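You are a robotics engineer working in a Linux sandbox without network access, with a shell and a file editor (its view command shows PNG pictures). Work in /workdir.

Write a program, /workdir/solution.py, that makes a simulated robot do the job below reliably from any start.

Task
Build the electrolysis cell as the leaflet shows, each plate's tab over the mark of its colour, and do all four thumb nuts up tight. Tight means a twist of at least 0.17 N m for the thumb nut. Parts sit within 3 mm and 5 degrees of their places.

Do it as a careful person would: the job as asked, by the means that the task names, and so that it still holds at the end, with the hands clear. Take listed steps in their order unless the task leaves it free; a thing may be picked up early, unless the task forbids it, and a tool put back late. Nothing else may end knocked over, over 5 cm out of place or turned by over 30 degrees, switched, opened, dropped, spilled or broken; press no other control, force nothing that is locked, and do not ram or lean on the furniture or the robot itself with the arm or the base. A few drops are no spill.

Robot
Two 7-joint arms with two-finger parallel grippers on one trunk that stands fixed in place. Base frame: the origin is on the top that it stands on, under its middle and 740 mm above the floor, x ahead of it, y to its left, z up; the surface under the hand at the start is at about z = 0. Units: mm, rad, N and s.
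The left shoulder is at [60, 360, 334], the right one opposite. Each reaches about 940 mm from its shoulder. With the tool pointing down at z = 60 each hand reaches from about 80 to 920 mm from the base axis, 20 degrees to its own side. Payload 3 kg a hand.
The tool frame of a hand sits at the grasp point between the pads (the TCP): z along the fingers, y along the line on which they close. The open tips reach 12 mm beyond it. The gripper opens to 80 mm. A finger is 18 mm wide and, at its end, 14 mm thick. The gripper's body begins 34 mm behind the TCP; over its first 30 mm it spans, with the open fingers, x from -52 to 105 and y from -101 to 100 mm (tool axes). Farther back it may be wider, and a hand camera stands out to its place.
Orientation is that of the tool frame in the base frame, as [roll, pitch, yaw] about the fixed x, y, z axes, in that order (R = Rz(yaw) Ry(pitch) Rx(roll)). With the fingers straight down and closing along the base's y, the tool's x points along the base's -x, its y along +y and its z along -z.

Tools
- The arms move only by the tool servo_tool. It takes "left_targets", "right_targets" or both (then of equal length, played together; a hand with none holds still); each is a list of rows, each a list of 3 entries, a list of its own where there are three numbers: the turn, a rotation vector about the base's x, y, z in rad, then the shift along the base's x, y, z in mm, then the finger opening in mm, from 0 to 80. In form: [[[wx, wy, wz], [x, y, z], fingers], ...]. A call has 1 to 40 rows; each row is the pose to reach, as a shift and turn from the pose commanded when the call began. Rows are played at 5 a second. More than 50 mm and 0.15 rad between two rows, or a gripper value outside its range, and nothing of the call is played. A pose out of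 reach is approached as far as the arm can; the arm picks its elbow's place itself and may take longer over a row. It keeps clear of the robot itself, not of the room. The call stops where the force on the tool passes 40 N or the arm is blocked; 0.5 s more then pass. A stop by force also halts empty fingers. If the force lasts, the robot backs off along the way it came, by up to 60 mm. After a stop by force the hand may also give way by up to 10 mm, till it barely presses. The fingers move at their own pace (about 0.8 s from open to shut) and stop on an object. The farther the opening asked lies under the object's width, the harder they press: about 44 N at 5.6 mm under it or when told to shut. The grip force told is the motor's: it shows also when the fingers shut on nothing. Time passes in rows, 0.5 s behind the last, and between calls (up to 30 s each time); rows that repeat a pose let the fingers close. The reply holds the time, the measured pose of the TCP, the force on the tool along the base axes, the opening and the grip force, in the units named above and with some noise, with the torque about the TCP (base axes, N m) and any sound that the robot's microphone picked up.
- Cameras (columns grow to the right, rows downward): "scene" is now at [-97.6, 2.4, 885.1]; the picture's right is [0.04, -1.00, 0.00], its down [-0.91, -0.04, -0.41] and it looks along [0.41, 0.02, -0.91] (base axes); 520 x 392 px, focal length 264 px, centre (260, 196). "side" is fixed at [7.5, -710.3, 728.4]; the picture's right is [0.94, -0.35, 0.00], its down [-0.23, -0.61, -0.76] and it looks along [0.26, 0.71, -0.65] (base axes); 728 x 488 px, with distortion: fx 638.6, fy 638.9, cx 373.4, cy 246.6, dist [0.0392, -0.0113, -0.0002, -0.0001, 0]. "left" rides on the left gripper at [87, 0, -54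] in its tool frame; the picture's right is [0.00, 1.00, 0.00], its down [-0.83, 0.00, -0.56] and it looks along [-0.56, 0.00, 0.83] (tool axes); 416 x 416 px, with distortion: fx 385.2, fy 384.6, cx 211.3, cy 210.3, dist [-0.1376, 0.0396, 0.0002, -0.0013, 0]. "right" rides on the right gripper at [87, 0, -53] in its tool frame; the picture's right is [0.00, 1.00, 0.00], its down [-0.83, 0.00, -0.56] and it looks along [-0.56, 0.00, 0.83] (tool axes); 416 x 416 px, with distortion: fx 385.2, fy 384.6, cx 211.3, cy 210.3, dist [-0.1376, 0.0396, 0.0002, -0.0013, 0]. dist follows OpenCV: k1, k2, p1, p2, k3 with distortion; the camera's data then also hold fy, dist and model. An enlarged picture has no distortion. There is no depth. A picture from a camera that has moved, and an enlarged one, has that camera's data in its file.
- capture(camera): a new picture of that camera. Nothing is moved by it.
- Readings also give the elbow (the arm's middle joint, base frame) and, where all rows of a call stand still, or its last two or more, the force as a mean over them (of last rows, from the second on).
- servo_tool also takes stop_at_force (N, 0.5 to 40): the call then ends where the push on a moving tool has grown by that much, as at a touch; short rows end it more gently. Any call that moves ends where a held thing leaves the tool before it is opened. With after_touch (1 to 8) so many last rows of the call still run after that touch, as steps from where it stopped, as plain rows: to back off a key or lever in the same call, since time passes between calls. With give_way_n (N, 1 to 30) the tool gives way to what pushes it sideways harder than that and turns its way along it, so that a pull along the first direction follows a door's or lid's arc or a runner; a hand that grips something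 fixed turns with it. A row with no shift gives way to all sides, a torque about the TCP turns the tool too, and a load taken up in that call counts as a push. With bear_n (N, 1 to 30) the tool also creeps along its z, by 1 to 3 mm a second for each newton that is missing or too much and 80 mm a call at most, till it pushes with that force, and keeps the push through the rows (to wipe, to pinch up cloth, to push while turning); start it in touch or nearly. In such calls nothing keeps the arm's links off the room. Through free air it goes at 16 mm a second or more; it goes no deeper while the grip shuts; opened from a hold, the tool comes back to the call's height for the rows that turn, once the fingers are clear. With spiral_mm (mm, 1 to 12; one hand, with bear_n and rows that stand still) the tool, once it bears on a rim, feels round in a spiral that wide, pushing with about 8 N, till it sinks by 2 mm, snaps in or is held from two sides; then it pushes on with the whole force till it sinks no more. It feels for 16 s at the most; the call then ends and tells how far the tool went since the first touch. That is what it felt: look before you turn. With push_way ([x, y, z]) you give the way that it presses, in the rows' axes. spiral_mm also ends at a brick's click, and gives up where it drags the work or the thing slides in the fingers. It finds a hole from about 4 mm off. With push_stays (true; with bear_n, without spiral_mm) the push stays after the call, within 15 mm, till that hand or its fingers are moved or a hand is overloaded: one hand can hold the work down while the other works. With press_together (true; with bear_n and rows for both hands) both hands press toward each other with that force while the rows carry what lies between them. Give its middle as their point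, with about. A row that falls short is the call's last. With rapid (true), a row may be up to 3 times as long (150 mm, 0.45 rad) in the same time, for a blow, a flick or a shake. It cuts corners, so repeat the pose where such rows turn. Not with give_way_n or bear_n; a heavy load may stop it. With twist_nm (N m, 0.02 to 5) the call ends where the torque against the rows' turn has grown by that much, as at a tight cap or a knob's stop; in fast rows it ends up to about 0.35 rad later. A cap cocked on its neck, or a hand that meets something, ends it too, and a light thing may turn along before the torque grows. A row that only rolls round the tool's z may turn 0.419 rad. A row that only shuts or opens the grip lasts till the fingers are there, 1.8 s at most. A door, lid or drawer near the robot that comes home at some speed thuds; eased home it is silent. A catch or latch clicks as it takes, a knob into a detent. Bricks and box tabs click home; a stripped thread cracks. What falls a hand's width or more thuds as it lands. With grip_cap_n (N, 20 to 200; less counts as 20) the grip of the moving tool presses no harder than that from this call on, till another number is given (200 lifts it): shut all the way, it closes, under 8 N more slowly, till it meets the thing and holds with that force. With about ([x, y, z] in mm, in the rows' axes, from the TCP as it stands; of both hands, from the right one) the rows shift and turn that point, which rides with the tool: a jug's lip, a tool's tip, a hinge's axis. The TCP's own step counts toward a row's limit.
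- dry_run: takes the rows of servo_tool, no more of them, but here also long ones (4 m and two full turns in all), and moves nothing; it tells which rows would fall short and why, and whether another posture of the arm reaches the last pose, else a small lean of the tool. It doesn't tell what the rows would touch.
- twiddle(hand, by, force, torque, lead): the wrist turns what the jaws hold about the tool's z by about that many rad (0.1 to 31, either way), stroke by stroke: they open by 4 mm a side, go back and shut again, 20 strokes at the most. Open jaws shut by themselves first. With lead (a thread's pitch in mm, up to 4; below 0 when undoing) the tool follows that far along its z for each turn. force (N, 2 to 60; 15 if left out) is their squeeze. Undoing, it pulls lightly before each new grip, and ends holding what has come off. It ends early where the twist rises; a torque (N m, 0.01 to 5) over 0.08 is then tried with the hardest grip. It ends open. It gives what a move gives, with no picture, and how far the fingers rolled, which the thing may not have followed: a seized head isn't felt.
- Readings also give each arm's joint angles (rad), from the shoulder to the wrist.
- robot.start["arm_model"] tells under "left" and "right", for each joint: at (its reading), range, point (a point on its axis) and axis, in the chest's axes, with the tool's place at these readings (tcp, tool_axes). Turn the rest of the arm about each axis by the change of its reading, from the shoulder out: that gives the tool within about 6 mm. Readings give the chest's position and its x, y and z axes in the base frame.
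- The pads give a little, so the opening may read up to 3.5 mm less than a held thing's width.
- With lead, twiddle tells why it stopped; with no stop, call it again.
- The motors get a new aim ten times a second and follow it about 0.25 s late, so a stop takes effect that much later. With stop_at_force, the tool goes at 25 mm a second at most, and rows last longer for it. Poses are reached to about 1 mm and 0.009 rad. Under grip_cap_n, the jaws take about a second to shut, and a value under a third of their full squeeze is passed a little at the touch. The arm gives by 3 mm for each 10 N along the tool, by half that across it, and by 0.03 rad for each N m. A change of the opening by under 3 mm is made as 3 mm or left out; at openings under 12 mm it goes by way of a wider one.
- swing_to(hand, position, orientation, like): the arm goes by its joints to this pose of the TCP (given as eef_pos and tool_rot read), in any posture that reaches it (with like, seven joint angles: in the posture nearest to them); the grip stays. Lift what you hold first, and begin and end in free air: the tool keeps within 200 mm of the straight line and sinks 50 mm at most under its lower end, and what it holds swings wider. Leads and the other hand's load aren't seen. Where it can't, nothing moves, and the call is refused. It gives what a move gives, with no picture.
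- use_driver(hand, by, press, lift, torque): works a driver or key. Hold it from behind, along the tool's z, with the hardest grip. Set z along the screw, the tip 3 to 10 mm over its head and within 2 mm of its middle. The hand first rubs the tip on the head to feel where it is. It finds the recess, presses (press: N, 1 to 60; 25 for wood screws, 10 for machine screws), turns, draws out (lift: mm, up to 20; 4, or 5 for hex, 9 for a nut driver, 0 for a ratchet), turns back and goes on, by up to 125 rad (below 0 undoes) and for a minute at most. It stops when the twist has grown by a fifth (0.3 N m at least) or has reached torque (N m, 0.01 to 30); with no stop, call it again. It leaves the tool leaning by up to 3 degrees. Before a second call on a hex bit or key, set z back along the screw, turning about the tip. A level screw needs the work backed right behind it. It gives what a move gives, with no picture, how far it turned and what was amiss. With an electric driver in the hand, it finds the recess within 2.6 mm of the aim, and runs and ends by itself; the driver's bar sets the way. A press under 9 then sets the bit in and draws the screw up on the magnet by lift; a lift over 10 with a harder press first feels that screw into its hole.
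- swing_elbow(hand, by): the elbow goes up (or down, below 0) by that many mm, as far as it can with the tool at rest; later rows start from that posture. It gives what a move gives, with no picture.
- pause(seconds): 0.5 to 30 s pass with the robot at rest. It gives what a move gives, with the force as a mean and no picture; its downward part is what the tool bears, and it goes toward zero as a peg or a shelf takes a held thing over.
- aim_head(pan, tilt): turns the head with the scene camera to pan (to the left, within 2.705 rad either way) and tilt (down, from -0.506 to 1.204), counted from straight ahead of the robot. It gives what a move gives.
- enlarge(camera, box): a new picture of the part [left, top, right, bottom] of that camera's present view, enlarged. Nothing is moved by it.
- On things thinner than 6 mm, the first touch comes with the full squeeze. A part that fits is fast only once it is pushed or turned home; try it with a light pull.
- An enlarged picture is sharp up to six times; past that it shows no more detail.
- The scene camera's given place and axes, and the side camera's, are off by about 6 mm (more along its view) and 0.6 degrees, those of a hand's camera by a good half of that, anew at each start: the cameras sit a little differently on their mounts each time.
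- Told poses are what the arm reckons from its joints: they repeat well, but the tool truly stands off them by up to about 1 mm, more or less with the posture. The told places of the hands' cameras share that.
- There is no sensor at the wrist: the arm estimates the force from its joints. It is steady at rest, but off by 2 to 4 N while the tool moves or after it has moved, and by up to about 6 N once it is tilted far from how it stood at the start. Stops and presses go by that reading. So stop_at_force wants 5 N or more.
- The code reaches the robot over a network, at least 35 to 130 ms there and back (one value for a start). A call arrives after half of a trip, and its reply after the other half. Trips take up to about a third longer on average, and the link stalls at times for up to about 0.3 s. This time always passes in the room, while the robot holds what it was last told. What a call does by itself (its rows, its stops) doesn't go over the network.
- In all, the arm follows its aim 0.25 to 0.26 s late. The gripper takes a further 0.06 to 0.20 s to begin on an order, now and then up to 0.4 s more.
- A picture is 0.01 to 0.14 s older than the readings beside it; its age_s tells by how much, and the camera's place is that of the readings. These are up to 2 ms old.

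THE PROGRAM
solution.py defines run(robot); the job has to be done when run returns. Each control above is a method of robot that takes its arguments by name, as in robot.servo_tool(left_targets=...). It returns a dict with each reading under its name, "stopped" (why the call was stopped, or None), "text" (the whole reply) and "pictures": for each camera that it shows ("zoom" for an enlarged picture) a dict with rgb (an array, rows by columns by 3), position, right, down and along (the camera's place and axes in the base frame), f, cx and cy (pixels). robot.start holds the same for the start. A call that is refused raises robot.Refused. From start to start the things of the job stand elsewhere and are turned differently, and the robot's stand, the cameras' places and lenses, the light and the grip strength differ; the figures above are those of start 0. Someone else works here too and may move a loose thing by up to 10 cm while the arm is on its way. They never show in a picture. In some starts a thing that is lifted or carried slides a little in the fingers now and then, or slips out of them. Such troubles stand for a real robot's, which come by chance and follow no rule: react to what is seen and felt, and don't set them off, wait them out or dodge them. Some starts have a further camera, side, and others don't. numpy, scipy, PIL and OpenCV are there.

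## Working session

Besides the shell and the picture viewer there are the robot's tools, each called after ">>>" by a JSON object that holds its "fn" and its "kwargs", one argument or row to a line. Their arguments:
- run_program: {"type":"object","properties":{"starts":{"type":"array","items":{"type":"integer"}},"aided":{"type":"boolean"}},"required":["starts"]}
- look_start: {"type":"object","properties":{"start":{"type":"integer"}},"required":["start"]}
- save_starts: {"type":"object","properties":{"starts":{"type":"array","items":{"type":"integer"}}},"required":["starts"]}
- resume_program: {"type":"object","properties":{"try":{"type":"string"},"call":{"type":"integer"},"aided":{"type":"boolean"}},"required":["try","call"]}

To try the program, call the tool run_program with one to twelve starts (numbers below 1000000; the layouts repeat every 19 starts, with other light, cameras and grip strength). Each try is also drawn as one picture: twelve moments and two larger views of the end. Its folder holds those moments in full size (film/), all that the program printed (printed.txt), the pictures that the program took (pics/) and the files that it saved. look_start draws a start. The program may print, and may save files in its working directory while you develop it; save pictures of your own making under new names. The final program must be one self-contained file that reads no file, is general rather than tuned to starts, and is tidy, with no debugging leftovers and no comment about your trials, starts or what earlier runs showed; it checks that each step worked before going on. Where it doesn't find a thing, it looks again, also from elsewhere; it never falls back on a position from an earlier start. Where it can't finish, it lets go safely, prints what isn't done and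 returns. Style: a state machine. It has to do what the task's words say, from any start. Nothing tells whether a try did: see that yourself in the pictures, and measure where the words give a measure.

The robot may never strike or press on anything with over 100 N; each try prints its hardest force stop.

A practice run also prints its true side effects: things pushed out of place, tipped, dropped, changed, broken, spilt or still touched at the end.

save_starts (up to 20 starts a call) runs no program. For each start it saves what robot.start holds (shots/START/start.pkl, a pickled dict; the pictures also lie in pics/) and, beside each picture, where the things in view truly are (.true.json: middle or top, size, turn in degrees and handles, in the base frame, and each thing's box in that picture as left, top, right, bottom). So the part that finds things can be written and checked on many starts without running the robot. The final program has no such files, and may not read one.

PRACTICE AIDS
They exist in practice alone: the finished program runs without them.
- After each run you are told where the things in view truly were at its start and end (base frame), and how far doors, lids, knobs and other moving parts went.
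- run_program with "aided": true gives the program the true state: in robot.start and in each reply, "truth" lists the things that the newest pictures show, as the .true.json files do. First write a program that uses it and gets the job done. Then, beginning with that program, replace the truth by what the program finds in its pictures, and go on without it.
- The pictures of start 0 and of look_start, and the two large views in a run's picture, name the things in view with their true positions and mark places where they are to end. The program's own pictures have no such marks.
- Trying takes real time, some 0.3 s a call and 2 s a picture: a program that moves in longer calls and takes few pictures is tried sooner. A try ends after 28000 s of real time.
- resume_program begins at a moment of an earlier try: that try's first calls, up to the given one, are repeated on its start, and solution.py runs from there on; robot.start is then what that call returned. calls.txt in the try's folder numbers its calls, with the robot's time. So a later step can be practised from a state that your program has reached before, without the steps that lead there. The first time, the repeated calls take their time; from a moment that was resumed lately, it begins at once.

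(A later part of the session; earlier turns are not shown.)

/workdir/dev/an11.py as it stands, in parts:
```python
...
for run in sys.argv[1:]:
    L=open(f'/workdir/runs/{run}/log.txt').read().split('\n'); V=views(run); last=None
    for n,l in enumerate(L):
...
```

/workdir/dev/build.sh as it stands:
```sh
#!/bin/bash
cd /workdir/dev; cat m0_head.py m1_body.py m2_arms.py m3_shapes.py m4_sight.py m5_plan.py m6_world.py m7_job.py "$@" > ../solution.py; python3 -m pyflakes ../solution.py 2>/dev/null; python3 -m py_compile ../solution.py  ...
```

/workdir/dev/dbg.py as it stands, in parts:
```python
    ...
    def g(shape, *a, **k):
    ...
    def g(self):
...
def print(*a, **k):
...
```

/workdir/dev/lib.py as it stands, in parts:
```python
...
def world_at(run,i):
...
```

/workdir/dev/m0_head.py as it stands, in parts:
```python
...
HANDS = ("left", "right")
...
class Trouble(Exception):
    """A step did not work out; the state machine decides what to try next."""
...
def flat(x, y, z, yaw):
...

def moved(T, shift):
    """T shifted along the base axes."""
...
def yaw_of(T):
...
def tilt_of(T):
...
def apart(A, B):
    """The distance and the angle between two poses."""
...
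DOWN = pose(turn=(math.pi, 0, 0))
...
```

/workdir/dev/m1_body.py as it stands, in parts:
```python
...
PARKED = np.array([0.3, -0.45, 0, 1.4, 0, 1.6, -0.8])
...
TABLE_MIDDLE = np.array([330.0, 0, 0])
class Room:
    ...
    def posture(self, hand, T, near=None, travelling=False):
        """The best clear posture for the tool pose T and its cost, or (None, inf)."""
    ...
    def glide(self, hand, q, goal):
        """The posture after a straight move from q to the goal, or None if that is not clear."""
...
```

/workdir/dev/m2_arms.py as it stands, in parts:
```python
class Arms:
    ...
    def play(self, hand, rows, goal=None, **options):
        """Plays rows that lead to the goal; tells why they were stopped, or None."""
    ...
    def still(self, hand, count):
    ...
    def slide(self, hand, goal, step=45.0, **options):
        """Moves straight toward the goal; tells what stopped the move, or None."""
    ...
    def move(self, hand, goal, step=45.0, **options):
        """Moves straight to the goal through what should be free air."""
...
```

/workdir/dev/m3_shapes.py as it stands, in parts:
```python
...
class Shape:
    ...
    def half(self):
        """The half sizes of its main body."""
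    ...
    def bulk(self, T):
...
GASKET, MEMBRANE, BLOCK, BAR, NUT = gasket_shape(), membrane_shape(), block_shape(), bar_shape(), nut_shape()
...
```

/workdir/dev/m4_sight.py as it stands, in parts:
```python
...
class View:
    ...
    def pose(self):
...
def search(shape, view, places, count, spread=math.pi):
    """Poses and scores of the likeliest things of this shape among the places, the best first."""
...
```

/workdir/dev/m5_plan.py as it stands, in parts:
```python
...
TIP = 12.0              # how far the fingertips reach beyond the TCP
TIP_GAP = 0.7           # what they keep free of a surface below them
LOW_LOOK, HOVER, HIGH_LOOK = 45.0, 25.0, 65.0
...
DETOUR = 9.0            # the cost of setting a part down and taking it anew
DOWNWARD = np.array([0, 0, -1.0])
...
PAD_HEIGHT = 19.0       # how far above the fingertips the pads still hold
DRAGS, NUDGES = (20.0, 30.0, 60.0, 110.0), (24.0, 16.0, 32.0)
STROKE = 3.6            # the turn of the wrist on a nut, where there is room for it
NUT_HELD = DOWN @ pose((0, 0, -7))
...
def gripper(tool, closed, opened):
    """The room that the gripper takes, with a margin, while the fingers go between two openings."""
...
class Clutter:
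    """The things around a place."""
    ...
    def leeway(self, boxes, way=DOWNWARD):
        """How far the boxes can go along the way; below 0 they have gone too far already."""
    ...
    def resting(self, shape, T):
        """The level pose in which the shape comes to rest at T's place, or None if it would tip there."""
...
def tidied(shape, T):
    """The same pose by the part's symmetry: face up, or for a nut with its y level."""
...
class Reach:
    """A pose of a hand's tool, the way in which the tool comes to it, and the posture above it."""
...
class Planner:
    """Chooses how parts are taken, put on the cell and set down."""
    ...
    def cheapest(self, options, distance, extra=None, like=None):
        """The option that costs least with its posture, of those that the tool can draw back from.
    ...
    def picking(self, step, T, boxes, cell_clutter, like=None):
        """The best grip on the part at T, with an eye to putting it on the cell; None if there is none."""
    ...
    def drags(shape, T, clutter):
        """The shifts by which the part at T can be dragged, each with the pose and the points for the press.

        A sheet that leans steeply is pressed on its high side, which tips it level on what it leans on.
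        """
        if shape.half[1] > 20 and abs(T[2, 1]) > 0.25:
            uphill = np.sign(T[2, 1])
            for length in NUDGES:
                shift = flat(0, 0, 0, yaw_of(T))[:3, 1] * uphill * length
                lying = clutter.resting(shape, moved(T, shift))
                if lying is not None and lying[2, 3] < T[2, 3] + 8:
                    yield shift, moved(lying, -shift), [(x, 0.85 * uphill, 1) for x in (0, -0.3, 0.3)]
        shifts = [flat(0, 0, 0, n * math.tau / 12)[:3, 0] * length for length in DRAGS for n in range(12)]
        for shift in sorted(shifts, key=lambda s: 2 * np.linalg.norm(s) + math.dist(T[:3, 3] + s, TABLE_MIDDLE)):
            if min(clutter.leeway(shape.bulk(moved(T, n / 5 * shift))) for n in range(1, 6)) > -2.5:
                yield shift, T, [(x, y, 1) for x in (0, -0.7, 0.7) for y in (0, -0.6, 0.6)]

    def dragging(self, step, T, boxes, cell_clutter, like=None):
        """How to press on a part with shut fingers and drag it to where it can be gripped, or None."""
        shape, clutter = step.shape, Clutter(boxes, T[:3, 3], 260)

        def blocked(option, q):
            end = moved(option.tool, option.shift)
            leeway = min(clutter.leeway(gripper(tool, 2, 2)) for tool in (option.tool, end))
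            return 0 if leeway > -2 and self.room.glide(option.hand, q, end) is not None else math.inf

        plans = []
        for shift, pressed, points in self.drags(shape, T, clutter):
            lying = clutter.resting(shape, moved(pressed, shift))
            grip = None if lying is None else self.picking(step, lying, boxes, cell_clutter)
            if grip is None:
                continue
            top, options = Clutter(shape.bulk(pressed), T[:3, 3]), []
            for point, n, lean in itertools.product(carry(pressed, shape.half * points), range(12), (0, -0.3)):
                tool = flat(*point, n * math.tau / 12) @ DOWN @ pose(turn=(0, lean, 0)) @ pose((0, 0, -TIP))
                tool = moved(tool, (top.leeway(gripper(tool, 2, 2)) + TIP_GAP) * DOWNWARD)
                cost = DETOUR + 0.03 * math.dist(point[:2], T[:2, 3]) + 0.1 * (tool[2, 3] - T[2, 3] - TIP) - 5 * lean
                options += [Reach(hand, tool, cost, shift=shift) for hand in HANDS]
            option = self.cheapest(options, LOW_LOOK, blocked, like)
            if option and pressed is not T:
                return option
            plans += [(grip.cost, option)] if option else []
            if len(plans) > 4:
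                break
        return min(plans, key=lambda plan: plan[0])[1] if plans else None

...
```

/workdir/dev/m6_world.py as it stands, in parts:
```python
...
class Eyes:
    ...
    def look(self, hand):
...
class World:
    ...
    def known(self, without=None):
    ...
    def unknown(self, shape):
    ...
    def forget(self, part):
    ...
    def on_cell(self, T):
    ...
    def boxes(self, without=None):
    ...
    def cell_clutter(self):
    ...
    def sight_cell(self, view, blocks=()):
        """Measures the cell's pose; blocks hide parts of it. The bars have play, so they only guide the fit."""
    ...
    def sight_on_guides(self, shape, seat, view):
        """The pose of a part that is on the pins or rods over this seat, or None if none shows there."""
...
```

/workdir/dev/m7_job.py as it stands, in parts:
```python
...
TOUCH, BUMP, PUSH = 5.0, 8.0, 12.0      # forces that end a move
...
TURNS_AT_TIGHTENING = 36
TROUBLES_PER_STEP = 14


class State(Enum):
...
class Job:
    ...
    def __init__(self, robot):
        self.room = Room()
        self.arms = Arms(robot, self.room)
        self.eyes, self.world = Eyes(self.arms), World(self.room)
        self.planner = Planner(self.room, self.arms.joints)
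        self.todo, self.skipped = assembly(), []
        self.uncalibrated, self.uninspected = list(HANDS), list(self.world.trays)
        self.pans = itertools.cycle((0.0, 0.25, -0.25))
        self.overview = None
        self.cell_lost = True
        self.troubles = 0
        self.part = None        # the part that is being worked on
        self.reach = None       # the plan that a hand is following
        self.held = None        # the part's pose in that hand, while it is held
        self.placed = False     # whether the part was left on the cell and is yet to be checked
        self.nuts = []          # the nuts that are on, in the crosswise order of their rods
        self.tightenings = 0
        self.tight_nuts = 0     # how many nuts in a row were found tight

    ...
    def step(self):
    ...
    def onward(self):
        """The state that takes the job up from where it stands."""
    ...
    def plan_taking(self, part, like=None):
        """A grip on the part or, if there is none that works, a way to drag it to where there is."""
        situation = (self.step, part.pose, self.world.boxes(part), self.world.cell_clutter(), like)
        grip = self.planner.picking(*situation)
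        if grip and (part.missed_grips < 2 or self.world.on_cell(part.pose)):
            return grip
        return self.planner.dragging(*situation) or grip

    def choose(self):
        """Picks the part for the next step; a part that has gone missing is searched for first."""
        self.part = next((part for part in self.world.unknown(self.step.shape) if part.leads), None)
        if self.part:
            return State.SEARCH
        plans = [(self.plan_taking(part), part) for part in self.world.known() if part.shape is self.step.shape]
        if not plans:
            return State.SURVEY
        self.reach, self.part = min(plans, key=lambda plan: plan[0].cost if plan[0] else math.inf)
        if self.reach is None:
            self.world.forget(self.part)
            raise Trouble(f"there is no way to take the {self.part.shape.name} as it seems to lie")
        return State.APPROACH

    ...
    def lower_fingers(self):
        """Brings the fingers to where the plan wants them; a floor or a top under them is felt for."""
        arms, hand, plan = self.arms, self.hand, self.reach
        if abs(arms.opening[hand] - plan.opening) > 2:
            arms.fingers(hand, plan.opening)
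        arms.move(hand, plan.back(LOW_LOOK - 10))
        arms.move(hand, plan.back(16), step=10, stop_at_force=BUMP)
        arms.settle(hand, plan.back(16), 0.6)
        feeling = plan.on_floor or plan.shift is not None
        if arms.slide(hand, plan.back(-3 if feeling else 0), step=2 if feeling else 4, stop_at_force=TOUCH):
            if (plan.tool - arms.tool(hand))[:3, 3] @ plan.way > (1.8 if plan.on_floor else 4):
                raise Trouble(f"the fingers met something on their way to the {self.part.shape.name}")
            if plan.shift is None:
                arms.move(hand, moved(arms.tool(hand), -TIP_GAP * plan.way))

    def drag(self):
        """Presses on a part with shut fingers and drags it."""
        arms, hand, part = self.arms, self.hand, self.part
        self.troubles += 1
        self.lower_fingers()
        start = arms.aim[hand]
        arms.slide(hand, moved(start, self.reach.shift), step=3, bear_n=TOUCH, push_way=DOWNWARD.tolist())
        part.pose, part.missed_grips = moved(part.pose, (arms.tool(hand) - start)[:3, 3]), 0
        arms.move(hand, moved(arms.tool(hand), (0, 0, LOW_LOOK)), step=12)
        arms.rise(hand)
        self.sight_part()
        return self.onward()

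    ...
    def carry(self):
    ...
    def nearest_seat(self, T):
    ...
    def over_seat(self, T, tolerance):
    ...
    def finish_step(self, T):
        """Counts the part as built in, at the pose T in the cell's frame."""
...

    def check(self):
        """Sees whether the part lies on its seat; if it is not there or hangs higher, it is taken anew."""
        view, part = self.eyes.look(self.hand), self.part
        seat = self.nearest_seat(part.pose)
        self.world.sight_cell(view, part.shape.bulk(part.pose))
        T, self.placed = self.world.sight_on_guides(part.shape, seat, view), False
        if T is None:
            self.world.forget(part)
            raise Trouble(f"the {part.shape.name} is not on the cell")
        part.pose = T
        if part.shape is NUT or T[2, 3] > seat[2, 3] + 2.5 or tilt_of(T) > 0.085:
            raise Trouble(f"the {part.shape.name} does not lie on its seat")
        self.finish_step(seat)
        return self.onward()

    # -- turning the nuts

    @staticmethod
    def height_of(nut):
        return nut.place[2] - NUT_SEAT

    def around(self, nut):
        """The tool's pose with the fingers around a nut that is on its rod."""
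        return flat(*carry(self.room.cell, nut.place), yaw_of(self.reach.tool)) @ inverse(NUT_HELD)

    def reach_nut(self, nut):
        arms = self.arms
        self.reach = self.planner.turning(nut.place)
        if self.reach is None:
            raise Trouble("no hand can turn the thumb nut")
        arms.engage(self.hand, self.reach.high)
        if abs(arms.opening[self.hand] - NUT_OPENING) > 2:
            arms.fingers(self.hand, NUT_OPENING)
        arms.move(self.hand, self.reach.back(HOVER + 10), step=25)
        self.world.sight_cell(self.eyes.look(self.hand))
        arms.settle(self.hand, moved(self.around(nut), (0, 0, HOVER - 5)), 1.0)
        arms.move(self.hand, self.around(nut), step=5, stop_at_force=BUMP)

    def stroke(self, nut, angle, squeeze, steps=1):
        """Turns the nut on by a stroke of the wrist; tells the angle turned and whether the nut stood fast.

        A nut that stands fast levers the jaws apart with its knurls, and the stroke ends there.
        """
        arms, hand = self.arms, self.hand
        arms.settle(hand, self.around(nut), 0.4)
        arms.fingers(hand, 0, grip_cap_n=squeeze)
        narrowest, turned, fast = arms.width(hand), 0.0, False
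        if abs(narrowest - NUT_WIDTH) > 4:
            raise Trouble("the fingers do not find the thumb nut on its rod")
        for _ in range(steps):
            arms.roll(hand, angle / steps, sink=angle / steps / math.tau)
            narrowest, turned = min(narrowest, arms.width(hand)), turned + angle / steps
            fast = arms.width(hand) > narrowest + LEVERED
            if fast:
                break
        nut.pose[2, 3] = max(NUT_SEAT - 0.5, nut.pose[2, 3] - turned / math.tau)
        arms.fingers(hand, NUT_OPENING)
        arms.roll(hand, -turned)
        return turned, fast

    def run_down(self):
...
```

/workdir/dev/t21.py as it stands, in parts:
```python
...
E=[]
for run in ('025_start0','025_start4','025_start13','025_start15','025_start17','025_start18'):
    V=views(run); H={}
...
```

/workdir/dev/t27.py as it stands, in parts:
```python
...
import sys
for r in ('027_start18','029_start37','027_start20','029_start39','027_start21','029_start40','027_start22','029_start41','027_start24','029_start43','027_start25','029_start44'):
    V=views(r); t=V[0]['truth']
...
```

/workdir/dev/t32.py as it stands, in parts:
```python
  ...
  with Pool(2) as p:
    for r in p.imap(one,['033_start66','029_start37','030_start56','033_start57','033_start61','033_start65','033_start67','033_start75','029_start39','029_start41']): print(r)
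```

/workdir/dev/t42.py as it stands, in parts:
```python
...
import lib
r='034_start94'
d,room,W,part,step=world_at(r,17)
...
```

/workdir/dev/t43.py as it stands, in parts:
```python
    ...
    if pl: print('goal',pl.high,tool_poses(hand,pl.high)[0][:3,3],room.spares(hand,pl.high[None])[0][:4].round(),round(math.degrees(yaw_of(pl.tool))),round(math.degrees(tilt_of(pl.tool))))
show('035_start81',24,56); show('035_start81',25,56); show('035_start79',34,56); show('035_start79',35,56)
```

```bash
cd /workdir; cp -r dev dev_bak7; cd dev; python3 - <<'E'
import re
def sub(f,a,b):
    s=open(f).read(); assert s.count(a)==1,(f,a,s.count(a)); open(f,'w').write(s.replace(a,b))
sub('m5_plan.py','DRAGS, NUDGES = (20.0, 30.0, 60.0, 110.0), (24.0, 16.0, 32.0)\n',
 'DRAGS, NUDGES = (20.0, 30.0, 60.0, 110.0), (24.0, 16.0, 32.0, 40.0)\nPRESS_LEANS = (0, -0.3, 0.5, 0.85)\n')
sub('m5_plan.py','''        if shape.half[1] > 20 and abs(T[2, 1]) > 0.25:''','''        if shape.half[1] > 20 and abs(T[2, 1]) > 0.2:''')
sub('m5_plan.py','[(x, 0.85 * uphill, 1) for x in (0, -0.3, 0.3)]','[(x, 0.8 * uphill, 1) for x in (0, -0.3, 0.3)]')
s=open('m5_plan.py').read()
a=s.index('    def dragging('); b=s.index('    @staticmethod\n    def release_pose')
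s=s[:a]+'''    @staticmethod
    def presses(shape, T, points, clutter):
        """The ways in which shut fingers can come down on the part at T, at these shares of its half sizes."""
        top, level = Clutter(shape.bulk(T), T[:3, 3]), flat(*T[:3, 3], yaw_of(T))
        for point, n, lean in itertools.product(carry(level, shape.half * points), range(12), PRESS_LEANS):
            tool = flat(*point, n * math.tau / 12) @ DOWN @ pose(turn=(0, lean, 0)) @ pose((9 * np.sign(lean), 0, -TIP))
            tool = moved(tool, (top.leeway(gripper(tool, 2, 2)) + TIP_GAP) * DOWNWARD)
            if clutter.leeway(gripper(tool, 2, 2), tool[:3, 2]) > -2:
                cost = DETOUR + 0.03 * math.dist(point[:2], T[:2, 3]) + 0.1 * (tool[2, 3] - T[2, 3] - TIP) + 5 * abs(lean)
                yield Reach("", tool, cost, way=tool[:3, 2])

    def dragging(self, step, T, boxes, cell_clutter, like=None):
        """How to press on a part with shut fingers and drag it to where it can be gripped, or None."""
        shape, clutter = step.shape, Clutter(boxes, T[:3, 3], 260)

        def blocked(option, q):
            end = moved(option.tool, option.shift)
            free = clutter.leeway(gripper(end, 2, 2)) > -2 and self.room.glide(option.hand, q, end) is not None
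            return 0 if free else math.inf

        plans, presses = [], None
        for shift, pressed, points in self.drags(shape, T, clutter):
            lying = clutter.resting(shape, moved(pressed, shift))
            grip = None if lying is None else self.picking(step, lying, boxes, cell_clutter)
            if grip is None:
                continue
            options = presses if presses is not None else list(self.presses(shape, pressed, points, clutter))
            option = self.cheapest([replace(press, hand=hand, shift=shift) for press in options for hand in HANDS],
                                   LOW_LOOK, blocked, like)
            if pressed is T:
                presses = options
            elif option:
                return option
            plans += [(grip.cost, option)] if option else []
            if len(plans) > 4 or presses == []:
                break
        return min(plans, key=lambda plan: plan[0])[1] if plans else None

'''+s[b:]
open('m5_plan.py','w').write(s)
sub('m7_job.py','TROUBLES_PER_STEP = 14\n','''STEEP = 0.32            # from this slope between the fingers on, a sheet on a floor tends to slip under them
TROUBLES_PER_STEP = 20
''')
sub('m7_job.py','''        """A grip on the part or, if there is none that works, a way to drag it to where there is."""
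        situation = (self.step, part.pose, self.world.boxes(part), self.world.cell_clutter(), like)
        grip = self.planner.picking(*situation)
        if grip and (part.missed_grips < 2 or self.world.on_cell(part.pose)):
            return grip
''','''        """A grip on the part or, if there is none that works, a way to drag it to where there is."""
        situation = (self.step, part.pose, self.world.boxes(part), self.world.cell_clutter(), like)
        grip = self.planner.picking(*situation)
        steep = grip is not None and grip.on_floor and STEEP < abs(grip.tool[:3, 1] @ part.pose[:3, 2]) < 0.9
        if grip and (part.missed_grips + 3 * steep < 2 or self.world.on_cell(part.pose)):
            return grip
''')
sub('m7_job.py','''                raise Trouble(f"the fingers met something on their way to the {self.part.shape.name}")
            if plan.shift is None:
                arms.move(hand, moved(arms.tool(hand), -TIP_GAP * plan.way))
''','''                raise Trouble(f"the fingers met something on their way to the {self.part.shape.name}")
''')
sub('m7_job.py','''        start = arms.aim[hand]
        arms.slide(hand, moved(start, self.reach.shift), step=3, bear_n=TOUCH, push_way=DOWNWARD.tolist())
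        part.pose, part.missed_grips = moved(part.pose, (arms.tool(hand) - start)[:3, 3]), 0
''','''        start = arms.aim[hand]
        rows = arms.still(hand, 6) + arms.rows(hand, moved(start, self.reach.shift), step=3.5)
        arms.play(hand, rows, bear_n=BUMP, push_way=DOWNWARD.tolist())
        part.pose = moved(part.pose, (arms.tool(hand) - start)[:3, 3] * (1, 1, 0))
        part.missed_grips = min(part.missed_grips, 2) - 1
''')
sub('m7_job.py','''        self.placed = False     # whether the part was left on the cell and is yet to be checked
''','''        self.checks = 0         # how many more looks may show that the part lies on its seat
''')
s=open('m7_job.py').read()
print([l for l in s.split('\n') if 'placed' in l])
E
```

```text
['        if self.placed:', '        self.part, self.placed, self.troubles = None, False, 0', '        self.placed = True', '        return State.CHECK if self.placed else self.onward()', '        T, self.placed = self.world.sight_on_guides(part.shape, seat, view), False', '            self.placed = self.over_seat(self.part.pose, 15)', '            if not self.placed:', '        self.held, self.placed, self.troubles = None, False, 0']
```

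```bash
cd /workdir/runs; python3 - <<'E'
import glob,re,collections
import numpy as np
D=collections.defaultdict(list)
for f in sorted(glob.glob('03[3-5]*/log.txt')):
    L=open(f).read().split('\n')
    for i,l in enumerate(L):
        if l.startswith('CHECK'):
            b=[x for x in L[i+1:i+7] if x.startswith('    best_fit') and 'cell base' not in x]
            if b:
                m=re.search(r'\((\S+) (\S+) (\S+) y(\S+) t(\S+)\) (\S+)',b[0])
                if float(m.group(6))>.48: D[l[6:]].append((float(m.group(3)),float(m.group(5))))
for k,v in D.items():
    v=np.array(v); print(k,len(v),np.percentile(v[:,0],[0,5,50,95,100]),np.percentile(v[:,1],[50,90,100]))
E
```

```text
gasket 0 26 [30.4  30.6  30.9  31.25 31.4 ] [1. 1. 1.]
anode plate 1 26 [32.9   33.3   33.65  34.075 34.3  ] [0. 1. 1.]
membrane frame 2 25 [37.1  37.12 37.5  38.28 38.5 ] [0. 1. 1.]
cathode plate 3 25 [39.6  39.84 40.6  41.48 41.8 ] [1.  1.6 5. ]
gasket 4 24 [43.3  43.43 43.85 44.27 44.4 ] [1.  1.7 2. ]
top block 5 23 [53.8  53.81 54.3  54.99 55.6 ] [1. 1. 1.]
clamp bar 6 23 [65.3  65.6  66.7  67.87 68.2 ] [1.  2.8 3. ]
clamp bar 7 23 [65.5  65.71 66.5  67.19 67.4 ] [1.  2.8 4. ]
thumb nut 10 1 [85.4 85.4 85.4 85.4 85.4] [1. 1. 1.]
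```

```bash
cd /workdir/dev; python3 - <<'E'
def sub(f,a,b):
    s=open(f).read(); assert s.count(a)==1,(f,a,s.count(a)); open(f,'w').write(s.replace(a,b))
f='m7_job.py'
sub(f,'        if self.placed:\n','        if self.checks:\n')
sub(f,'self.part, self.placed, self.troubles = None, False, 0','self.part, self.checks, self.troubles = None, 0, 0')
sub(f,'        self.placed = True\n','        self.checks = 2\n')
sub(f,'return State.CHECK if self.placed else self.onward()','return State.CHECK if self.checks else self.onward()')
sub(f,'''            self.placed = self.over_seat(self.part.pose, 15)
            if not self.placed:
''','''            self.checks = int(self.over_seat(self.part.pose, 15))
            if not self.checks:
''')
sub(f,'self.held, self.placed, self.troubles = None, False, 0','self.held, self.checks, self.troubles = None, 0, 0')
s=open(f).read()
a=s.index('    def check(self):'); b=s.index('    # -- turning the nuts')
s=s[:a]+'''    def seated(self, T):
        """Whether a part at T lies where the step wants it. That a nut is on its thread can only be felt."""
        seat = self.room.cell @ self.nearest_seat(T)
        return (self.step.shape is not NUT and self.over_seat(T, 3) and -5 < T[2, 3] - seat[2, 3] < 2.5
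                and apart(seat, T)[1] < 0.087)

    def check(self):
        """Sees whether the part lies on its seat; if it is not there or hangs higher, it is taken anew."""
        view, part = self.eyes.look(self.hand), self.part
        seat = self.nearest_seat(part.pose)
        self.world.sight_cell(view, part.shape.bulk(part.pose))
        T = self.world.sight_on_guides(part.shape, seat, view)
        self.checks -= 1
        if T is not None and self.seated(T):
            self.finish_step(seat)
        elif T is None and not self.checks:
            self.world.forget(part)
            raise Trouble(f"the {part.shape.name} is not on the cell")
        elif not self.checks:
            part.pose = T
            raise Trouble(f"the {part.shape.name} does not lie on its seat")
        return self.onward()

'''+s[b:]
open(f,'w').write(s)
sub(f,'''        plans = [(self.plan_taking(part), part) for part in self.world.known() if part.shape is self.step.shape]
        if not plans:
            return State.SURVEY
        self.reach, self.part = min(plans,''','''        parts = [part for part in self.world.known() if part.shape is self.step.shape]
        if not parts:
            return State.SURVEY
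        self.part = next((part for part in parts if self.seated(part.pose)), None)
        if self.part:
            self.checks = 1
            return State.REVISIT
        plans = [(self.plan_taking(part), part) for part in parts]
        self.reach, self.part = min(plans,''')
E
cat > t_drag.py <<'E'
from lib import *
import time
def test(run,i,T=None,missed=0):
    d,room,W,part,step=world_at(run,i)
    if part is None: part=W.unknown(step.shape)[0]
    if T is not None: part.pose=T
    P=Planner(room,lambda h:PARKED)
    t=time.time(); g=P.picking(step,part.pose,W.boxes(part),W.cell_clutter()); t1=time.time()
    r=P.dragging(step,part.pose,W.boxes(part),W.cell_clutter())
    print(run,i,step.shape.name,part.pose[:3,3],'t%.0f'%math.degrees(tilt_of(part.pose)),'grip',g and (g.hand,round(g.cost,1),g.on_floor),'%.1fs'%(t1-t),'| drag',r and (r.hand,r.tool[:3,3],round(math.degrees(tilt_of(r.tool))),round(math.degrees(yaw_of(r.tool))),r.shift,round(r.cost,1)),'%.1fs'%(time.time()-t1))
    return room,W
if __name__=='__main__':
    T=tidied(NUT,flat(157.5,70,24,math.radians(5))@pose(turn=(0,math.pi/2,0)))
    room,W=test('035_start85',113,T)
    for x,y,z,lean,yaw in ((0,42,19.5,0,0),(5,50,19.5,0,0),(0,-45,24,1.57,1.57),(0,-50,24,1.57,0.8),(45,45,19.5,0,0),(62,0,19.5,0,0),(0,73,7.5,0,0),(90,0,7.5,0,0)):
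        test('035_start85',113,tidied(NUT,room.cell@flat(x,y,z,yaw)@pose(turn=(0,lean,0))))
    for i in (39,42,45): test('035_start68',i)
    for i in (29,32,36): test('035_start80',i)
E
python3 t_drag.py
```

```text
035_start85 113 thumb nut [157.5  70.   24. ] t90 grip None 0.3s | drag ('left', array([159.04,  67.34,  50.57]), 49, 120, array([ 15.  , -25.98,   0.  ]), np.float64(15.2)) 18.9s
035_start85 113 thumb nut [162.72  82.52  19.5 ] t0 grip None 2.9s | drag ('left', array([162.98,  76.75,  42.57]), 49, 90, array([  -0., -110.,    0.]), np.float64(16.2)) 17.5s
035_start85 113 thumb nut [158.5   74.08  19.5 ] t0 grip None 2.9s | drag ('left', array([160.3 ,  68.72,  42.57]), 49, 120, array([ 30.  , -51.96,   0.  ]), np.float64(14.9)) 19.8s
035_start85 113 thumb nut [154.48 169.13  24.  ] t90 grip None 0.3s | drag None 23.8s
035_start85 113 thumb nut [154.  174.1  24. ] t90 grip None 0.3s | drag None 37.4s
035_start85 113 thumb nut [118.21  75.27  19.5 ] t0 grip None 3.1s | drag None 46.1s
035_start85 113 thumb nut [ 97.02 118.45  19.5 ] t0 grip None 3.2s | drag None 16.4s
035_start85 113 thumb nut [165.66  51.66   7.5 ] t0 grip ('left', np.float64(12.4), False) 3.4s | drag ('right', array([173.58,  54.75,  29.54]), 17, -90, array([ 10.  , -17.32,   0.  ]), np.float64(12.4)) 22.2s
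035_start85 113 thumb nut [ 69.15 115.8    7.5 ] t0 grip ('right', np.float64(6.7), np.False_) 3.7s | drag None 83.6s
035_start68 39 cathode plate [304.04 198.46  13.53] t17 grip ('right', np.float64(12.3), np.True_) 1.6s | drag ('right', array([281.66, 199.48,  32.76]), 0, -60, array([-31.97,   1.46,  -0.  ]), np.float64(10.3)) 2.1s
035_start68 42 cathode plate [311.91 200.18  12.89] t15 grip ('right', np.float64(11.9), np.True_) 1.8s | drag ('right', array([289.51, 200.18,  32.7 ]), 0, -60, array([-40.  ,  -0.01,  -0.  ]), np.float64(10.3)) 2.3s
035_start68 45 cathode plate [311.31 200.45  12.82] t14 grip ('right', np.float64(4.1), np.True_) 1.9s | drag ('right', array([288.91, 200.36,  32.86]), 0, -60, array([-40.  ,  -0.15,  -0.  ]), np.float64(10.3)) 2.0s
035_start80 29 cathode plate [286.66 313.93  19.05] t27 grip None 1.6s | drag ('right', array([264.27, 314.84,  33.42]), 0, 0, array([-23.98,   0.98,  -0.  ]), np.float64(10.4)) 2.3s
035_start80 32 cathode plate [297.42 315.57  15.81] t21 grip ('right', np.float64(13.3), np.True_) 1.7s | drag ('right', array([275.02, 315.62,  33.34]), 0, -60, array([-24.  ,   0.06,  -0.  ]), np.float64(10.2)) 2.3s
035_start80 36 cathode plate [299.66 315.73  15.68] t20 grip ('right', np.float64(12.7), np.True_) 1.9s | drag ('right', array([277.26, 315.8 ,  33.48]), 0, -60, array([-24.  ,   0.07,  -0.  ]), np.float64(10.2)) 2.4s
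```

```bash
cd /workdir/dev; python3 - <<'E'
def sub(f,a,b):
    s=open(f).read(); assert s.count(a)==1,(f,a,s.count(a)); open(f,'w').write(s.replace(a,b))
f='m5_plan.py'
s=open(f).read()
a=s.index('    @staticmethod\n    def drags('); b=s.index('    @staticmethod\n    def release_pose')
s=s[:a]+'''    def presses(self, shape, T, points, clutter):
        """The ways in which shut fingers can come down on the part at T, at these shares of its half sizes."""
        top, level, options = Clutter(shape.bulk(T), T[:3, 3]), flat(*T[:3, 3], yaw_of(T)), []
        for lean in PRESS_LEANS:
            for point, n in itertools.product(carry(level, shape.half * np.c_[points, np.ones(len(points))]), range(12)):
                tool = flat(*point, n * math.tau / 12) @ DOWN @ pose(turn=(0, lean, 0)) @ pose((9 * np.sign(lean), 0, -TIP))
                tool = moved(tool, (top.leeway(gripper(tool, 2, 2)) + TIP_GAP) * DOWNWARD)
                cost = DETOUR + 0.03 * math.dist(point[:2], T[:2, 3]) + 0.1 * (tool[2, 3] - T[2, 3] - TIP) + 5 * abs(lean)
                if clutter.leeway(gripper(tool, 2, 2), tool[:3, 2]) > -2:
                    options += [Reach(hand, tool, cost, way=tool[:3, 2]) for hand in HANDS
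                                if self.room.posture(hand, tool)[0] is not None]
            if len(options) > 30:
                break
        return options

    def drags(self, shape, T, clutter):
        """The shifts by which the part at T can be dragged, each with the pose it comes to and the presses for it.

        A sheet that leans steeply is pressed on its high side, which tips it level on what it leans on.
        """
        if shape.half[1] > 20 and abs(T[2, 1]) > 0.2:
            uphill = np.sign(T[2, 1])
            for length in NUDGES:
                shift = flat(0, 0, 0, yaw_of(T))[:3, 1] * uphill * length
                lying = clutter.resting(shape, moved(T, shift))
                if lying is not None and lying[2, 3] < T[2, 3] + 8:
                    points = [(x, 0.8 * uphill) for x in (0, -0.3, 0.3)]
                    yield shift, lying, self.presses(shape, moved(lying, -shift), points, clutter), True
        presses = self.presses(shape, T, list(itertools.product((0, -0.7, 0.7), (0, -0.6, 0.6))), clutter)
        shifts = [flat(0, 0, 0, n * math.tau / 12)[:3, 0] * length for length in DRAGS for n in range(12)]
        for shift in sorted(shifts, key=lambda s: 2 * np.linalg.norm(s) + math.dist(T[:3, 3] + s, TABLE_MIDDLE)):
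            if min(clutter.leeway(shape.bulk(moved(T, n / 5 * shift))) for n in range(1, 6)) > -2.5:
                yield shift, clutter.resting(shape, moved(T, shift)), presses, False

    def dragging(self, step, T, boxes, cell_clutter, like=None):
        """How to press on a part with shut fingers and drag it to where it can be gripped, or None."""
        clutter = Clutter(boxes, T[:3, 3], 260)

        def blocked(option, q):
            end = moved(option.tool, option.shift)
            free = clutter.leeway(gripper(end, 2, 2)) > -2 and self.room.glide(option.hand, q, end) is not None
            return 0 if free else math.inf

        plans = []
        for shift, lying, presses, levels in self.drags(step.shape, T, clutter):
            options = [] if lying is None else [replace(press, shift=shift) for press in presses]
            option = self.cheapest(options, LOW_LOOK, blocked, like)
            grip = self.picking(step, lying, boxes, cell_clutter) if option else None
            if grip and levels:
                return option
            plans += [(grip.cost, option)] if grip else []
            if len(plans) > 4:
                break
        return min(plans, key=lambda plan: plan[0])[1] if plans else None

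'''+s[b:]
open(f,'w').write(s)
E
python3 t_drag.py; cat > t_drag2.py <<'E'
from t_drag import *
import re
for run in ('025_start13','027_start18','027_start22','033_start67','034_start70','034_start73','034_start94','035_start79','035_start82','035_start86'):
    L=open(f'/workdir/runs/{run}/log.txt').read().split('\n')
    i=next(i for i,l in enumerate(L) if l.startswith('DRAG'))
    k=int(next(l for l in L[i::-1] if l.startswith('  look')).split()[1])
    try: test(run,k)
    except Exception as e: print(run,repr(e))
E
python3 t_drag2.py
```

```text
035_start85 113 thumb nut [157.5  70.   24. ] t90 grip None 0.3s | drag ('left', array([159.04,  67.34,  50.57]), 49, 120, array([ 15.  , -25.98,   0.  ]), np.float64(15.2)) 21.2s
035_start85 113 thumb nut [162.72  82.52  19.5 ] t0 grip None 3.2s | drag ('left', array([162.98,  76.75,  42.57]), 49, 90, array([  -0., -110.,    0.]), np.float64(16.2)) 20.9s
035_start85 113 thumb nut [158.5   74.08  19.5 ] t0 grip None 3.4s | drag ('left', array([160.3 ,  68.72,  42.57]), 49, 120, array([ 30.  , -51.96,   0.  ]), np.float64(14.9)) 21.9s
035_start85 113 thumb nut [154.48 169.13  24.  ] t90 grip None 0.3s | drag None 5.4s
035_start85 113 thumb nut [154.  174.1  24. ] t90 grip None 0.3s | drag None 5.7s
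035_start85 113 thumb nut [118.21  75.27  19.5 ] t0 grip None 3.0s | drag None 4.8s
035_start85 113 thumb nut [ 97.02 118.45  19.5 ] t0 grip None 2.9s | drag None 4.7s
035_start85 113 thumb nut [165.66  51.66   7.5 ] t0 grip ('left', np.float64(12.4), False) 2.9s | drag ('right', array([173.58,  54.75,  29.54]), 17, -90, array([ 10.  , -17.32,   0.  ]), np.float64(12.4)) 19.6s
035_start85 113 thumb nut [ 69.15 115.8    7.5 ] t0 grip ('right', np.float64(6.7), np.False_) 3.5s | drag None 5.5s
035_start68 39 cathode plate [304.04 198.46  13.53] t17 grip ('right', np.float64(12.3), np.True_) 1.4s | drag ('right', array([281.66, 199.48,  32.76]), 0, -60, array([-31.97,   1.46,  -0.  ]), np.float64(10.3)) 1.2s
035_start68 42 cathode plate [311.91 200.18  12.89] t15 grip ('right', np.float64(11.9), np.True_) 1.5s | drag ('right', array([289.51, 200.18,  32.7 ]), 0, -60, array([-40.  ,  -0.01,  -0.  ]), np.float64(10.3)) 1.3s
035_start68 45 cathode plate [311.31 200.45  12.82] t14 grip ('right', np.float64(4.1), np.True_) 1.6s | drag ('right', array([288.91, 200.36,  32.86]), 0, -60, array([-40.  ,  -0.15,  -0.  ]), np.float64(10.3)) 1.3s
035_start80 29 cathode plate [286.66 313.93  19.05] t27 grip None 1.4s | drag ('right', array([264.27, 314.84,  33.42]), 0, 0, array([-23.98,   0.98,  -0.  ]), np.float64(10.4)) 1.5s
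035_start80 32 cathode plate [297.42 315.57  15.81] t21 grip ('right', np.float64(13.3), np.True_) 1.5s | drag ('right', array([275.02, 315.62,  33.34]), 0, -60, array([-24.  ,   0.06,  -0.  ]), np.float64(10.2)) 1.4s
035_start80 36 cathode plate [299.66 315.73  15.68] t20 grip ('right', np.float64(12.7), np.True_) 1.7s | drag ('right', array([277.26, 315.8 ,  33.48]), 0, -60, array([-24.  ,   0.07,  -0.  ]), np.float64(10.2)) 1.6s
025_start13 21 membrane frame [384.3  352.41  17.87] t24 grip None 1.2s | drag ('right', array([361.93, 351.17,  33.74]), 0, -60, array([-23.96,  -1.32,   0.  ]), np.float64(10.3)) 1.3s
027_start18 29 cathode plate [207.98 319.94  19.51] t0 grip None 0.8s | drag ('right', array([222.15, 286.5 ,  33.01]), 0, 0, array([ 15.  , -25.98,   0.  ]), np.float64(11.4)) 6.2s
027_start22 41 top block [ 154.37 -232.92    9.  ] t0 grip None 1.1s | drag ('left', array([ 167.35, -222.26,   30.  ]), 0, 60, array([51.96, 30.  ,  0.  ]), np.float64(12.0)) 44.1s
033_start67 45 top block [ 161.52 -216.55    9.  ] t0 grip ('left', np.float64(15.6), False) 0.5s | drag ('left', array([ 169.22, -201.62,   30.  ]), 0, 30, array([15.  , 25.98,  0.  ]), np.float64(10.9)) 5.0s
034_start70 23 membrane frame [384.71 353.15  17.85] t24 grip None 1.1s | drag ('right', array([362.34, 352.  ,  33.85]), 0, -60, array([-23.97,  -1.23,   0.  ]), np.float64(10.3)) 1.2s
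034_start73 35 cathode plate [264.14 305.26  19.07] t0 grip ('right', np.float64(3.6), False) 0.9s | drag ('right', array([264.14, 305.26,  32.57]), 0, -60, array([ 10.  , -17.32,   0.  ]), np.float64(9.6)) 7.0s
034_start94 41 cathode plate [207.14 320.73  19.42] t0 grip None 0.9s | drag ('right', array([221.79, 287.5 ,  32.92]), 0, -30, array([ 15.  , -25.98,   0.  ]), np.float64(11.6)) 8.1s
035_start79 55 top block [ 153.96 -233.81    9.  ] t0 grip None 1.0s | drag ('left', array([ 166.84, -223.02,   30.  ]), 0, 60, array([30.  , 51.96,  0.  ]), np.float64(12.1)) 38.3s
035_start82 38 cathode plate [409.98 213.44  14.02] t17 grip ('left', np.float64(12.5), np.True_) 1.5s | drag ('right', array([432.37, 212.77,  32.74]), 0, -90, array([39.98, -1.19,  0.  ]), np.float64(10.2)) 1.3s
035_start86 41 top block [ 160.7  -216.99    9.  ] t0 grip None 0.5s | drag ('left', array([ 168.34, -202.03,   30.  ]), 0, 30, array([15.  , 25.98,  0.  ]), np.float64(10.9)) 4.7s
```

```bash
cd /workdir/dev; python3 - <<'E'
def sub(f,a,b):
    s=open(f).read(); assert s.count(a)==1,(f,a,s.count(a)); open(f,'w').write(s.replace(a,b))
sub('m5_plan.py','''            options = [] if lying is None else [replace(press, shift=shift) for press in presses]
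            option = self.cheapest(options, LOW_LOOK, blocked, like)
            grip = self.picking(step, lying, boxes, cell_clutter) if option else None
            if grip and levels:
                return option
            plans += [(grip.cost, option)] if grip else []
''','''            grip = self.picking(step, lying, boxes, cell_clutter) if presses and lying is not None else None
            option = grip and self.cheapest([replace(press, shift=shift) for press in presses], LOW_LOOK, blocked, like)
            if option and levels:
                return option
            plans += [(grip.cost, option)] if option else []
''')
E
python3 t_drag2.py | awk '{print $1,$NF}'; ls -t | head -30; grep -l "def run" *.py
```

```text
025_start13 1.1s
027_start18 6.1s
027_start22 36.7s
033_start67 4.8s
034_start70 1.1s
034_start73 6.4s
034_start94 6.7s
035_start79 32.7s
035_start82 1.2s
035_start86 4.6s
m5_plan.py
t_drag2.py
t_drag.py
m7_job.py
m1_body.py
m2_arms.py
t46.py
t45.py
x1.py
t44.py
t43.py
sm.py
t42.py
m6_world.py
m4_sight.py
t41.pkl
t41.py
t40.py
t33.py
t32.py
t30.py
t31.py
m3_shapes.py
an17.py
an16.py
e15.py
e14.py
dbg.py
t29.py
e13.py
dbg.py
e1.py
e10.py
e11.py
e12.py
e2.py
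e3.py
e4.py
e5.py
e6.py
e7.py
e8.py
e9.py
m7_job.py
x1.py
x2.py
x3.py
```

```bash
cd /workdir/dev; cat x1.py; echo ----; cat x2.py; echo ---; cat x3.py; python3 - <<'E' 2>&1 | head -30
from t_drag import *
import cProfile,pstats
cProfile.run("test('035_start79',55)",'/tmp/p'); pstats.Stats('/tmp/p').sort_stats('cumtime').print_stats(14)
E
```

```text
PAIRS=[([1.63, 0.614, -1.684, 2.705, 0.951, 1.527, 1.0], [-0.1, -1.156, 0.569, 2.76, 0.655, 1.663, 0.655]), ([1.63, 0.614, -1.684, 2.705, 0.951, 1.527, 1.0], [-0.239, -0.604, 1.079, 2.259, 0.797, 1.552, -2.493]), ([1.63, 0.614, -1.684, 2.705, 0.951, 1.527, 1.0], [1.433, -0.047, -0.933, 2.344, 0.491, 1.064, 0.923]), ([2.197, 0.494, -1.382, 2.599, 0.304, 1.059, 1.306], [0.498, -1.597, -0.638, 3.019, -0.968, 1.611, 1.307]), ([2.197, 0.494, -1.382, 2.599, 0.304, 1.059, 1.306], [1.451, -0.218, -1.629, 2.563, -0.548, 0.747, -0.535]), ([2.278, 0.155, -0.927, 2.339, 0.606, 0.78, 1.213], [2.515, 0.583, -1.493, 1.993, 0.418, 1.589, -3.607]), ([-0.531, -0.393, 1.141, 2.225, 0.454, 1.988, 0.106], [-0.647, 0.036, 1.618, 2.254, -0.105, 1.22, -0.925]), ([-0.15, -0.888, 1.342, 2.978, 1.018, 0.599, -2.667], [2.737, 0.307, -1.852, 2.225, 0.317, 1.032, 1.614]), ([-0.192, -0.353, -0.276, 2.991, -1.054, 0.073, -2.178], [-0.969, 0.187, -0.112, 2.281, -0.89, -0.312, -1.154]), ([2.766, -0.377, -1.555, 2.548, 0.024, 0.66, -1.74], [2.252, 0.67, -1.812, 2.711, 0.901, 0.87, -1.035]), ([2.766, -0.377, -1.555, 2.548, 0.024, 0.66, -1.74], [2.76, 0.054, -1.44, 1.92, -0.399, 1.163, -2.126]), ([2.766, -0.377, -1.555, 2.548, 0.024, 0.66, -1.74], [1.962, 0.066, -0.876, 2.3, -1.035, 1.026, -1.817]), ([2.773, -0.545, -1.634, 2.354, -0.234, 0.658, 1.972], [2.089, 0.116, -1.318, 1.971, 0.199, 1.335, 0.347]), ([-0.333, -0.878, 0.346, 3.0, 0.764, 0.894, -1.393], [1.209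, -0.893, -0.526, 3.028, -1.08, 0.865, 1.499]), ([0.82, -0.653, 0.279, 2.815, 0.019, 1.351, -0.386], [2.332, -1.347, -0.697, 2.989, -1.107, 1.684, 2.037]), ([0.358, -0.377, 0.824, 2.934, 0.311, 1.272, -2.433], [1.123, -0.334, -0.135, 2.601, -0.722, 0.735, 1.538]), ([1.866, 0.309, -1.189, 2.728, 0.679, 0.309, 0.044], [0.44, -0.43, 0.144, 2.847, 0.787, 0.446, -1.265]), ([2.108, -0.278, -1.428, 2.801, 0.485, 0.087, 1.838], [1.85, -0.639, -1.052, 2.473, -0.66, 0.904, -2.954]), ([0.363, -0.539, -1.684, 2.079, 0.183, 0.471, -2.353], [0.135, 0.309, -1.49, 1.949, 0.235, 1.354, -2.524]), ([2.524, -0.166, -1.782, 2.211, 0.157, 0.295, -0.644], [1.537, -0.664, -1.143, 2.561, -0.155, 1.006, 1.461])]

def run(robot):
    np.set_printoptions(precision=2, suppress=True, linewidth=200)
    F=open('log.txt','w')
    room = Room(); arms = Arms(robot, room); hand='left'
    room.cell=flat(215,36,0,math.radians(-164)); room.leaflet=flat(558-96.5,43,0,0.03)
    other=arms.joints('right')
    def along(goal):
        out=[]
        for _ in range(10):
            start=arms.joints(hand)
            for share in (1,0.7,0.5,0.35,0.2,0.1):
                try: arms.swing(hand,start+share*(goal-start)); break
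                except Refusal: pass
            else:
                out.append('STUCK'); break
            out.append('%.2f(left %.2f)'%(share,abs(arms.joints(hand)-goal).max()))
            if share==1: break
        return out
    for a,g in PAIRS:
        a,g=np.array(a),np.array(g)
        try:
            for stop in room.route(hand,arms.joints(hand),a,other):
                o=along(stop)
                if len(o)>1: print('  on the way',stop,o,file=F,flush=True)
            print(g,'off %.2f'%abs(arms.joints(hand)-a).max(),along(g),file=F,flush=True)
        except Trouble as e: print(e,file=F)
----
def run(robot):
    room=Room(); A=Arms(robot,room); _J['truth']=[]; _J['state']='x'
    room.leaflet=flat(534.7,-30.8,0,0); room.cell=flat(362.5,-12.1,0,math.radians(9)); P=Planner(room,A.joints)
    steps=assembly()[8:]
    def tr(p):
        A.call('capture',camera=h)
        t=min([t for t in _J['truth'] if t['name']=='thumb nut'],key=lambda t:math.dist(t['centre'][:2],p[:2]))
        c=[t for t in _J['truth'] if t['name']=='cell base']
        return t['centre'],t['yaw'],t['foot_top_z'],c and (c[0]['centre'][:2],c[0]['yaw'])
    def still():
        r=A.call('pause',seconds=0.5); return r[h+'_moment'][2],r[h+'_wrist_force']
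    def roll(a,dz=0,n=None,**o):
        n=n or math.ceil(abs(a)/0.4); goal=moved(A.aim[h]@pose(turn=(0,0,a)),(0,0,dz))
        return A.play(h,[[[0,0,-a*k/n],[0,0,dz*k/n],A.opening[h]] for k in range(1,n+1)],goal,**o)
    try:
        step=steps[3]; R=P.cheapest([Reach('left',room.cell@s@inverse(NUT_HELD),0.) for s in step.seats],HOVER,P.turning_cost); h='left'
        A.travel(h,R.high); A.fingers(h,34); G=moved(R.tool,(0,0,5.5)); A.move(h,moved(G,(0,0,25))); A.move(h,G,step=5); A.settle(h,G,.3); p=G[:3,3]
        _log('T',tr(p))
        for k in range(5):
            A.fingers(h,0,grip_cap_n=20); _log('  shut',still())
            s=roll(3.2,-0.5,twist_nm=0.2); _log('  turned',still(),tr(p))
            A.fingers(h,32); _log('  open',still()); G=moved(G,(0,0,-.5)); roll(-3.2); A.settle(h,G,.3)
            if s: break
        for k in range(5):
            m0=still()[0]; A.fingers(h,0,grip_cap_n=200); _log('  shut',m0,still(),A.reading[h+'_gripper_force'])
            for j in range(8):
                roll(.4,-.06,n=2); m=still(); _log('   S',m,tr(p))
                if abs(m[0]-m0)>.33: break
            A.fingers(h,32); _log('  open',still()); 
            if abs(m[0]-m0)>.33: break
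            G=moved(G,(0,0,-.5)); A.move(h,G@pose(turn=(0,0,1.6))); A.settle(h,G,.3)
    except Exception: _log(traceback.format_exc())
---
def run(robot):
    room=Room(); A=Arms(robot,room); _J['truth']=[]; _J['state']='x'; h='right'
    room.leaflet=flat(535,36,0,0); room.cell=flat(300.7,121.3,0,math.radians(138)); P=Planner(room,A.joints); A.opening[h]=33.
    def tr(p):
        A.call('capture',camera=h)
        t=min([t for t in _J['truth'] if t['name']=='thumb nut'],key=lambda t:math.dist(t['centre'][:2],p[:2]))
        return t['yaw']
    def pair():
        w=A.width(h); m=A.torque(h); A.fingers(h,30); return round(m-A.torque(h),2),w
    def goto(k):
        R=P.turning(np.r_[RODS[k],79.0]); assert R.hand==h
        A.travel(h,R.high); A.move(h,R.back(25)); A.move(h,R.tool,step=5); A.settle(h,R.tool,.4); return R
    try:
        R=goto(0); p=R.tool[:3,3]; _log('T',tr(p)); a=0
        for k in range(16):
            A.fingers(h,0,grip_cap_n=200); w0=A.width(h); A.roll(h,.23,step=.115); a+=.23
            _log('A',round(a,2),w0,pair(),tr(p))
        A.roll(h,-a); A.settle(h,R.tool,.4); a=0
        for k in range(14):
            A.fingers(h,0,grip_cap_n=200); w0=A.width(h); A.roll(h,.06,step=.03); a+=.06
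            _log('B',round(a,2),w0,pair())
        _log('T',tr(p)); A.retreat(R,HOVER)
        for nut,thr,st in ((1,.15,.1),(2,.2,.05),(3,.25,.1)):
            R=goto(nut); p=R.tool[:3,3]; _log('T',tr(p)); a=0
            for k in range(11):
                A.fingers(h,0,grip_cap_n=200); w0=A.width(h); y0=yaw_of(A.tool(h))
                n=int(.9/st); rows=[[[0,0,-st*i],[0,0,0],0] for i in range(1,n+1)]
                s=A.play(h,rows,None,twist_nm=thr); d=(y0-yaw_of(A.tool(h))+.2)%math.tau-.2; a+=d
                _log('C',thr,'turned %.2f'%d,bool(s),w0,pair(),tr(p))
                if a>2.6: A.roll(h,-a); A.settle(h,R.tool,.4); a=0
            A.retreat(R,HOVER)
    except Exception: _log(traceback.format_exc())
035_start79 55 top block [ 153.96 -233.81    9.  ] t0 grip None 1.2s | drag ('left', array([ 166.84, -223.02,   30.  ]), 0, 60, array([30.  , 51.96,  0.  ]), np.float64(12.1)) 37.4s
Sat Dec 26 10:42:19 2026    /tmp/p

         13637629 function calls (13637359 primitive calls) in 38.666 seconds

   Ordered by: cumulative time
   List reduced from 350 to 14 due to restriction <14>

   ncalls  tottime  percall  cumtime  percall filename:lineno(function)
        1    0.000    0.000   38.678   38.678 {built-in method builtins.exec}
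        1    0.000    0.000   38.677   38.677 <string>:1(<module>)
        1    0.000    0.000   38.677   38.677 /workdir/dev/t_drag.py:3(test)
        1    0.001    0.001   37.432   37.432 m5_plan:293(dragging)
       37    0.016    0.000   33.285    0.900 m5_plan:242(picking)
     9977    0.299    0.000   17.640    0.002 m1_body:189(posture)
    76/42    0.045    0.001   17.582    0.419 m5_plan:131(cheapest)
     6813    0.018    0.000   17.396    0.003 m5_plan:54(leeway)
    13626    0.351    0.000   16.768    0.001 m5_plan:37(first_hit)
   225747    5.557    0.000   16.092    0.000 m3_shapes:37(crossings)
     4742    0.105    0.000   15.966    0.003 m5_plan:200(grips)
     9367    0.179    0.000   15.662    0.002 m5_plan:223(closing_on)
   898276   12.417    0.000   12.417    0.000 {method 'reduce' of 'numpy.ufunc' objects}
     7199    0.503    0.000   12.323    0.002 m1_body:159(spares)
```

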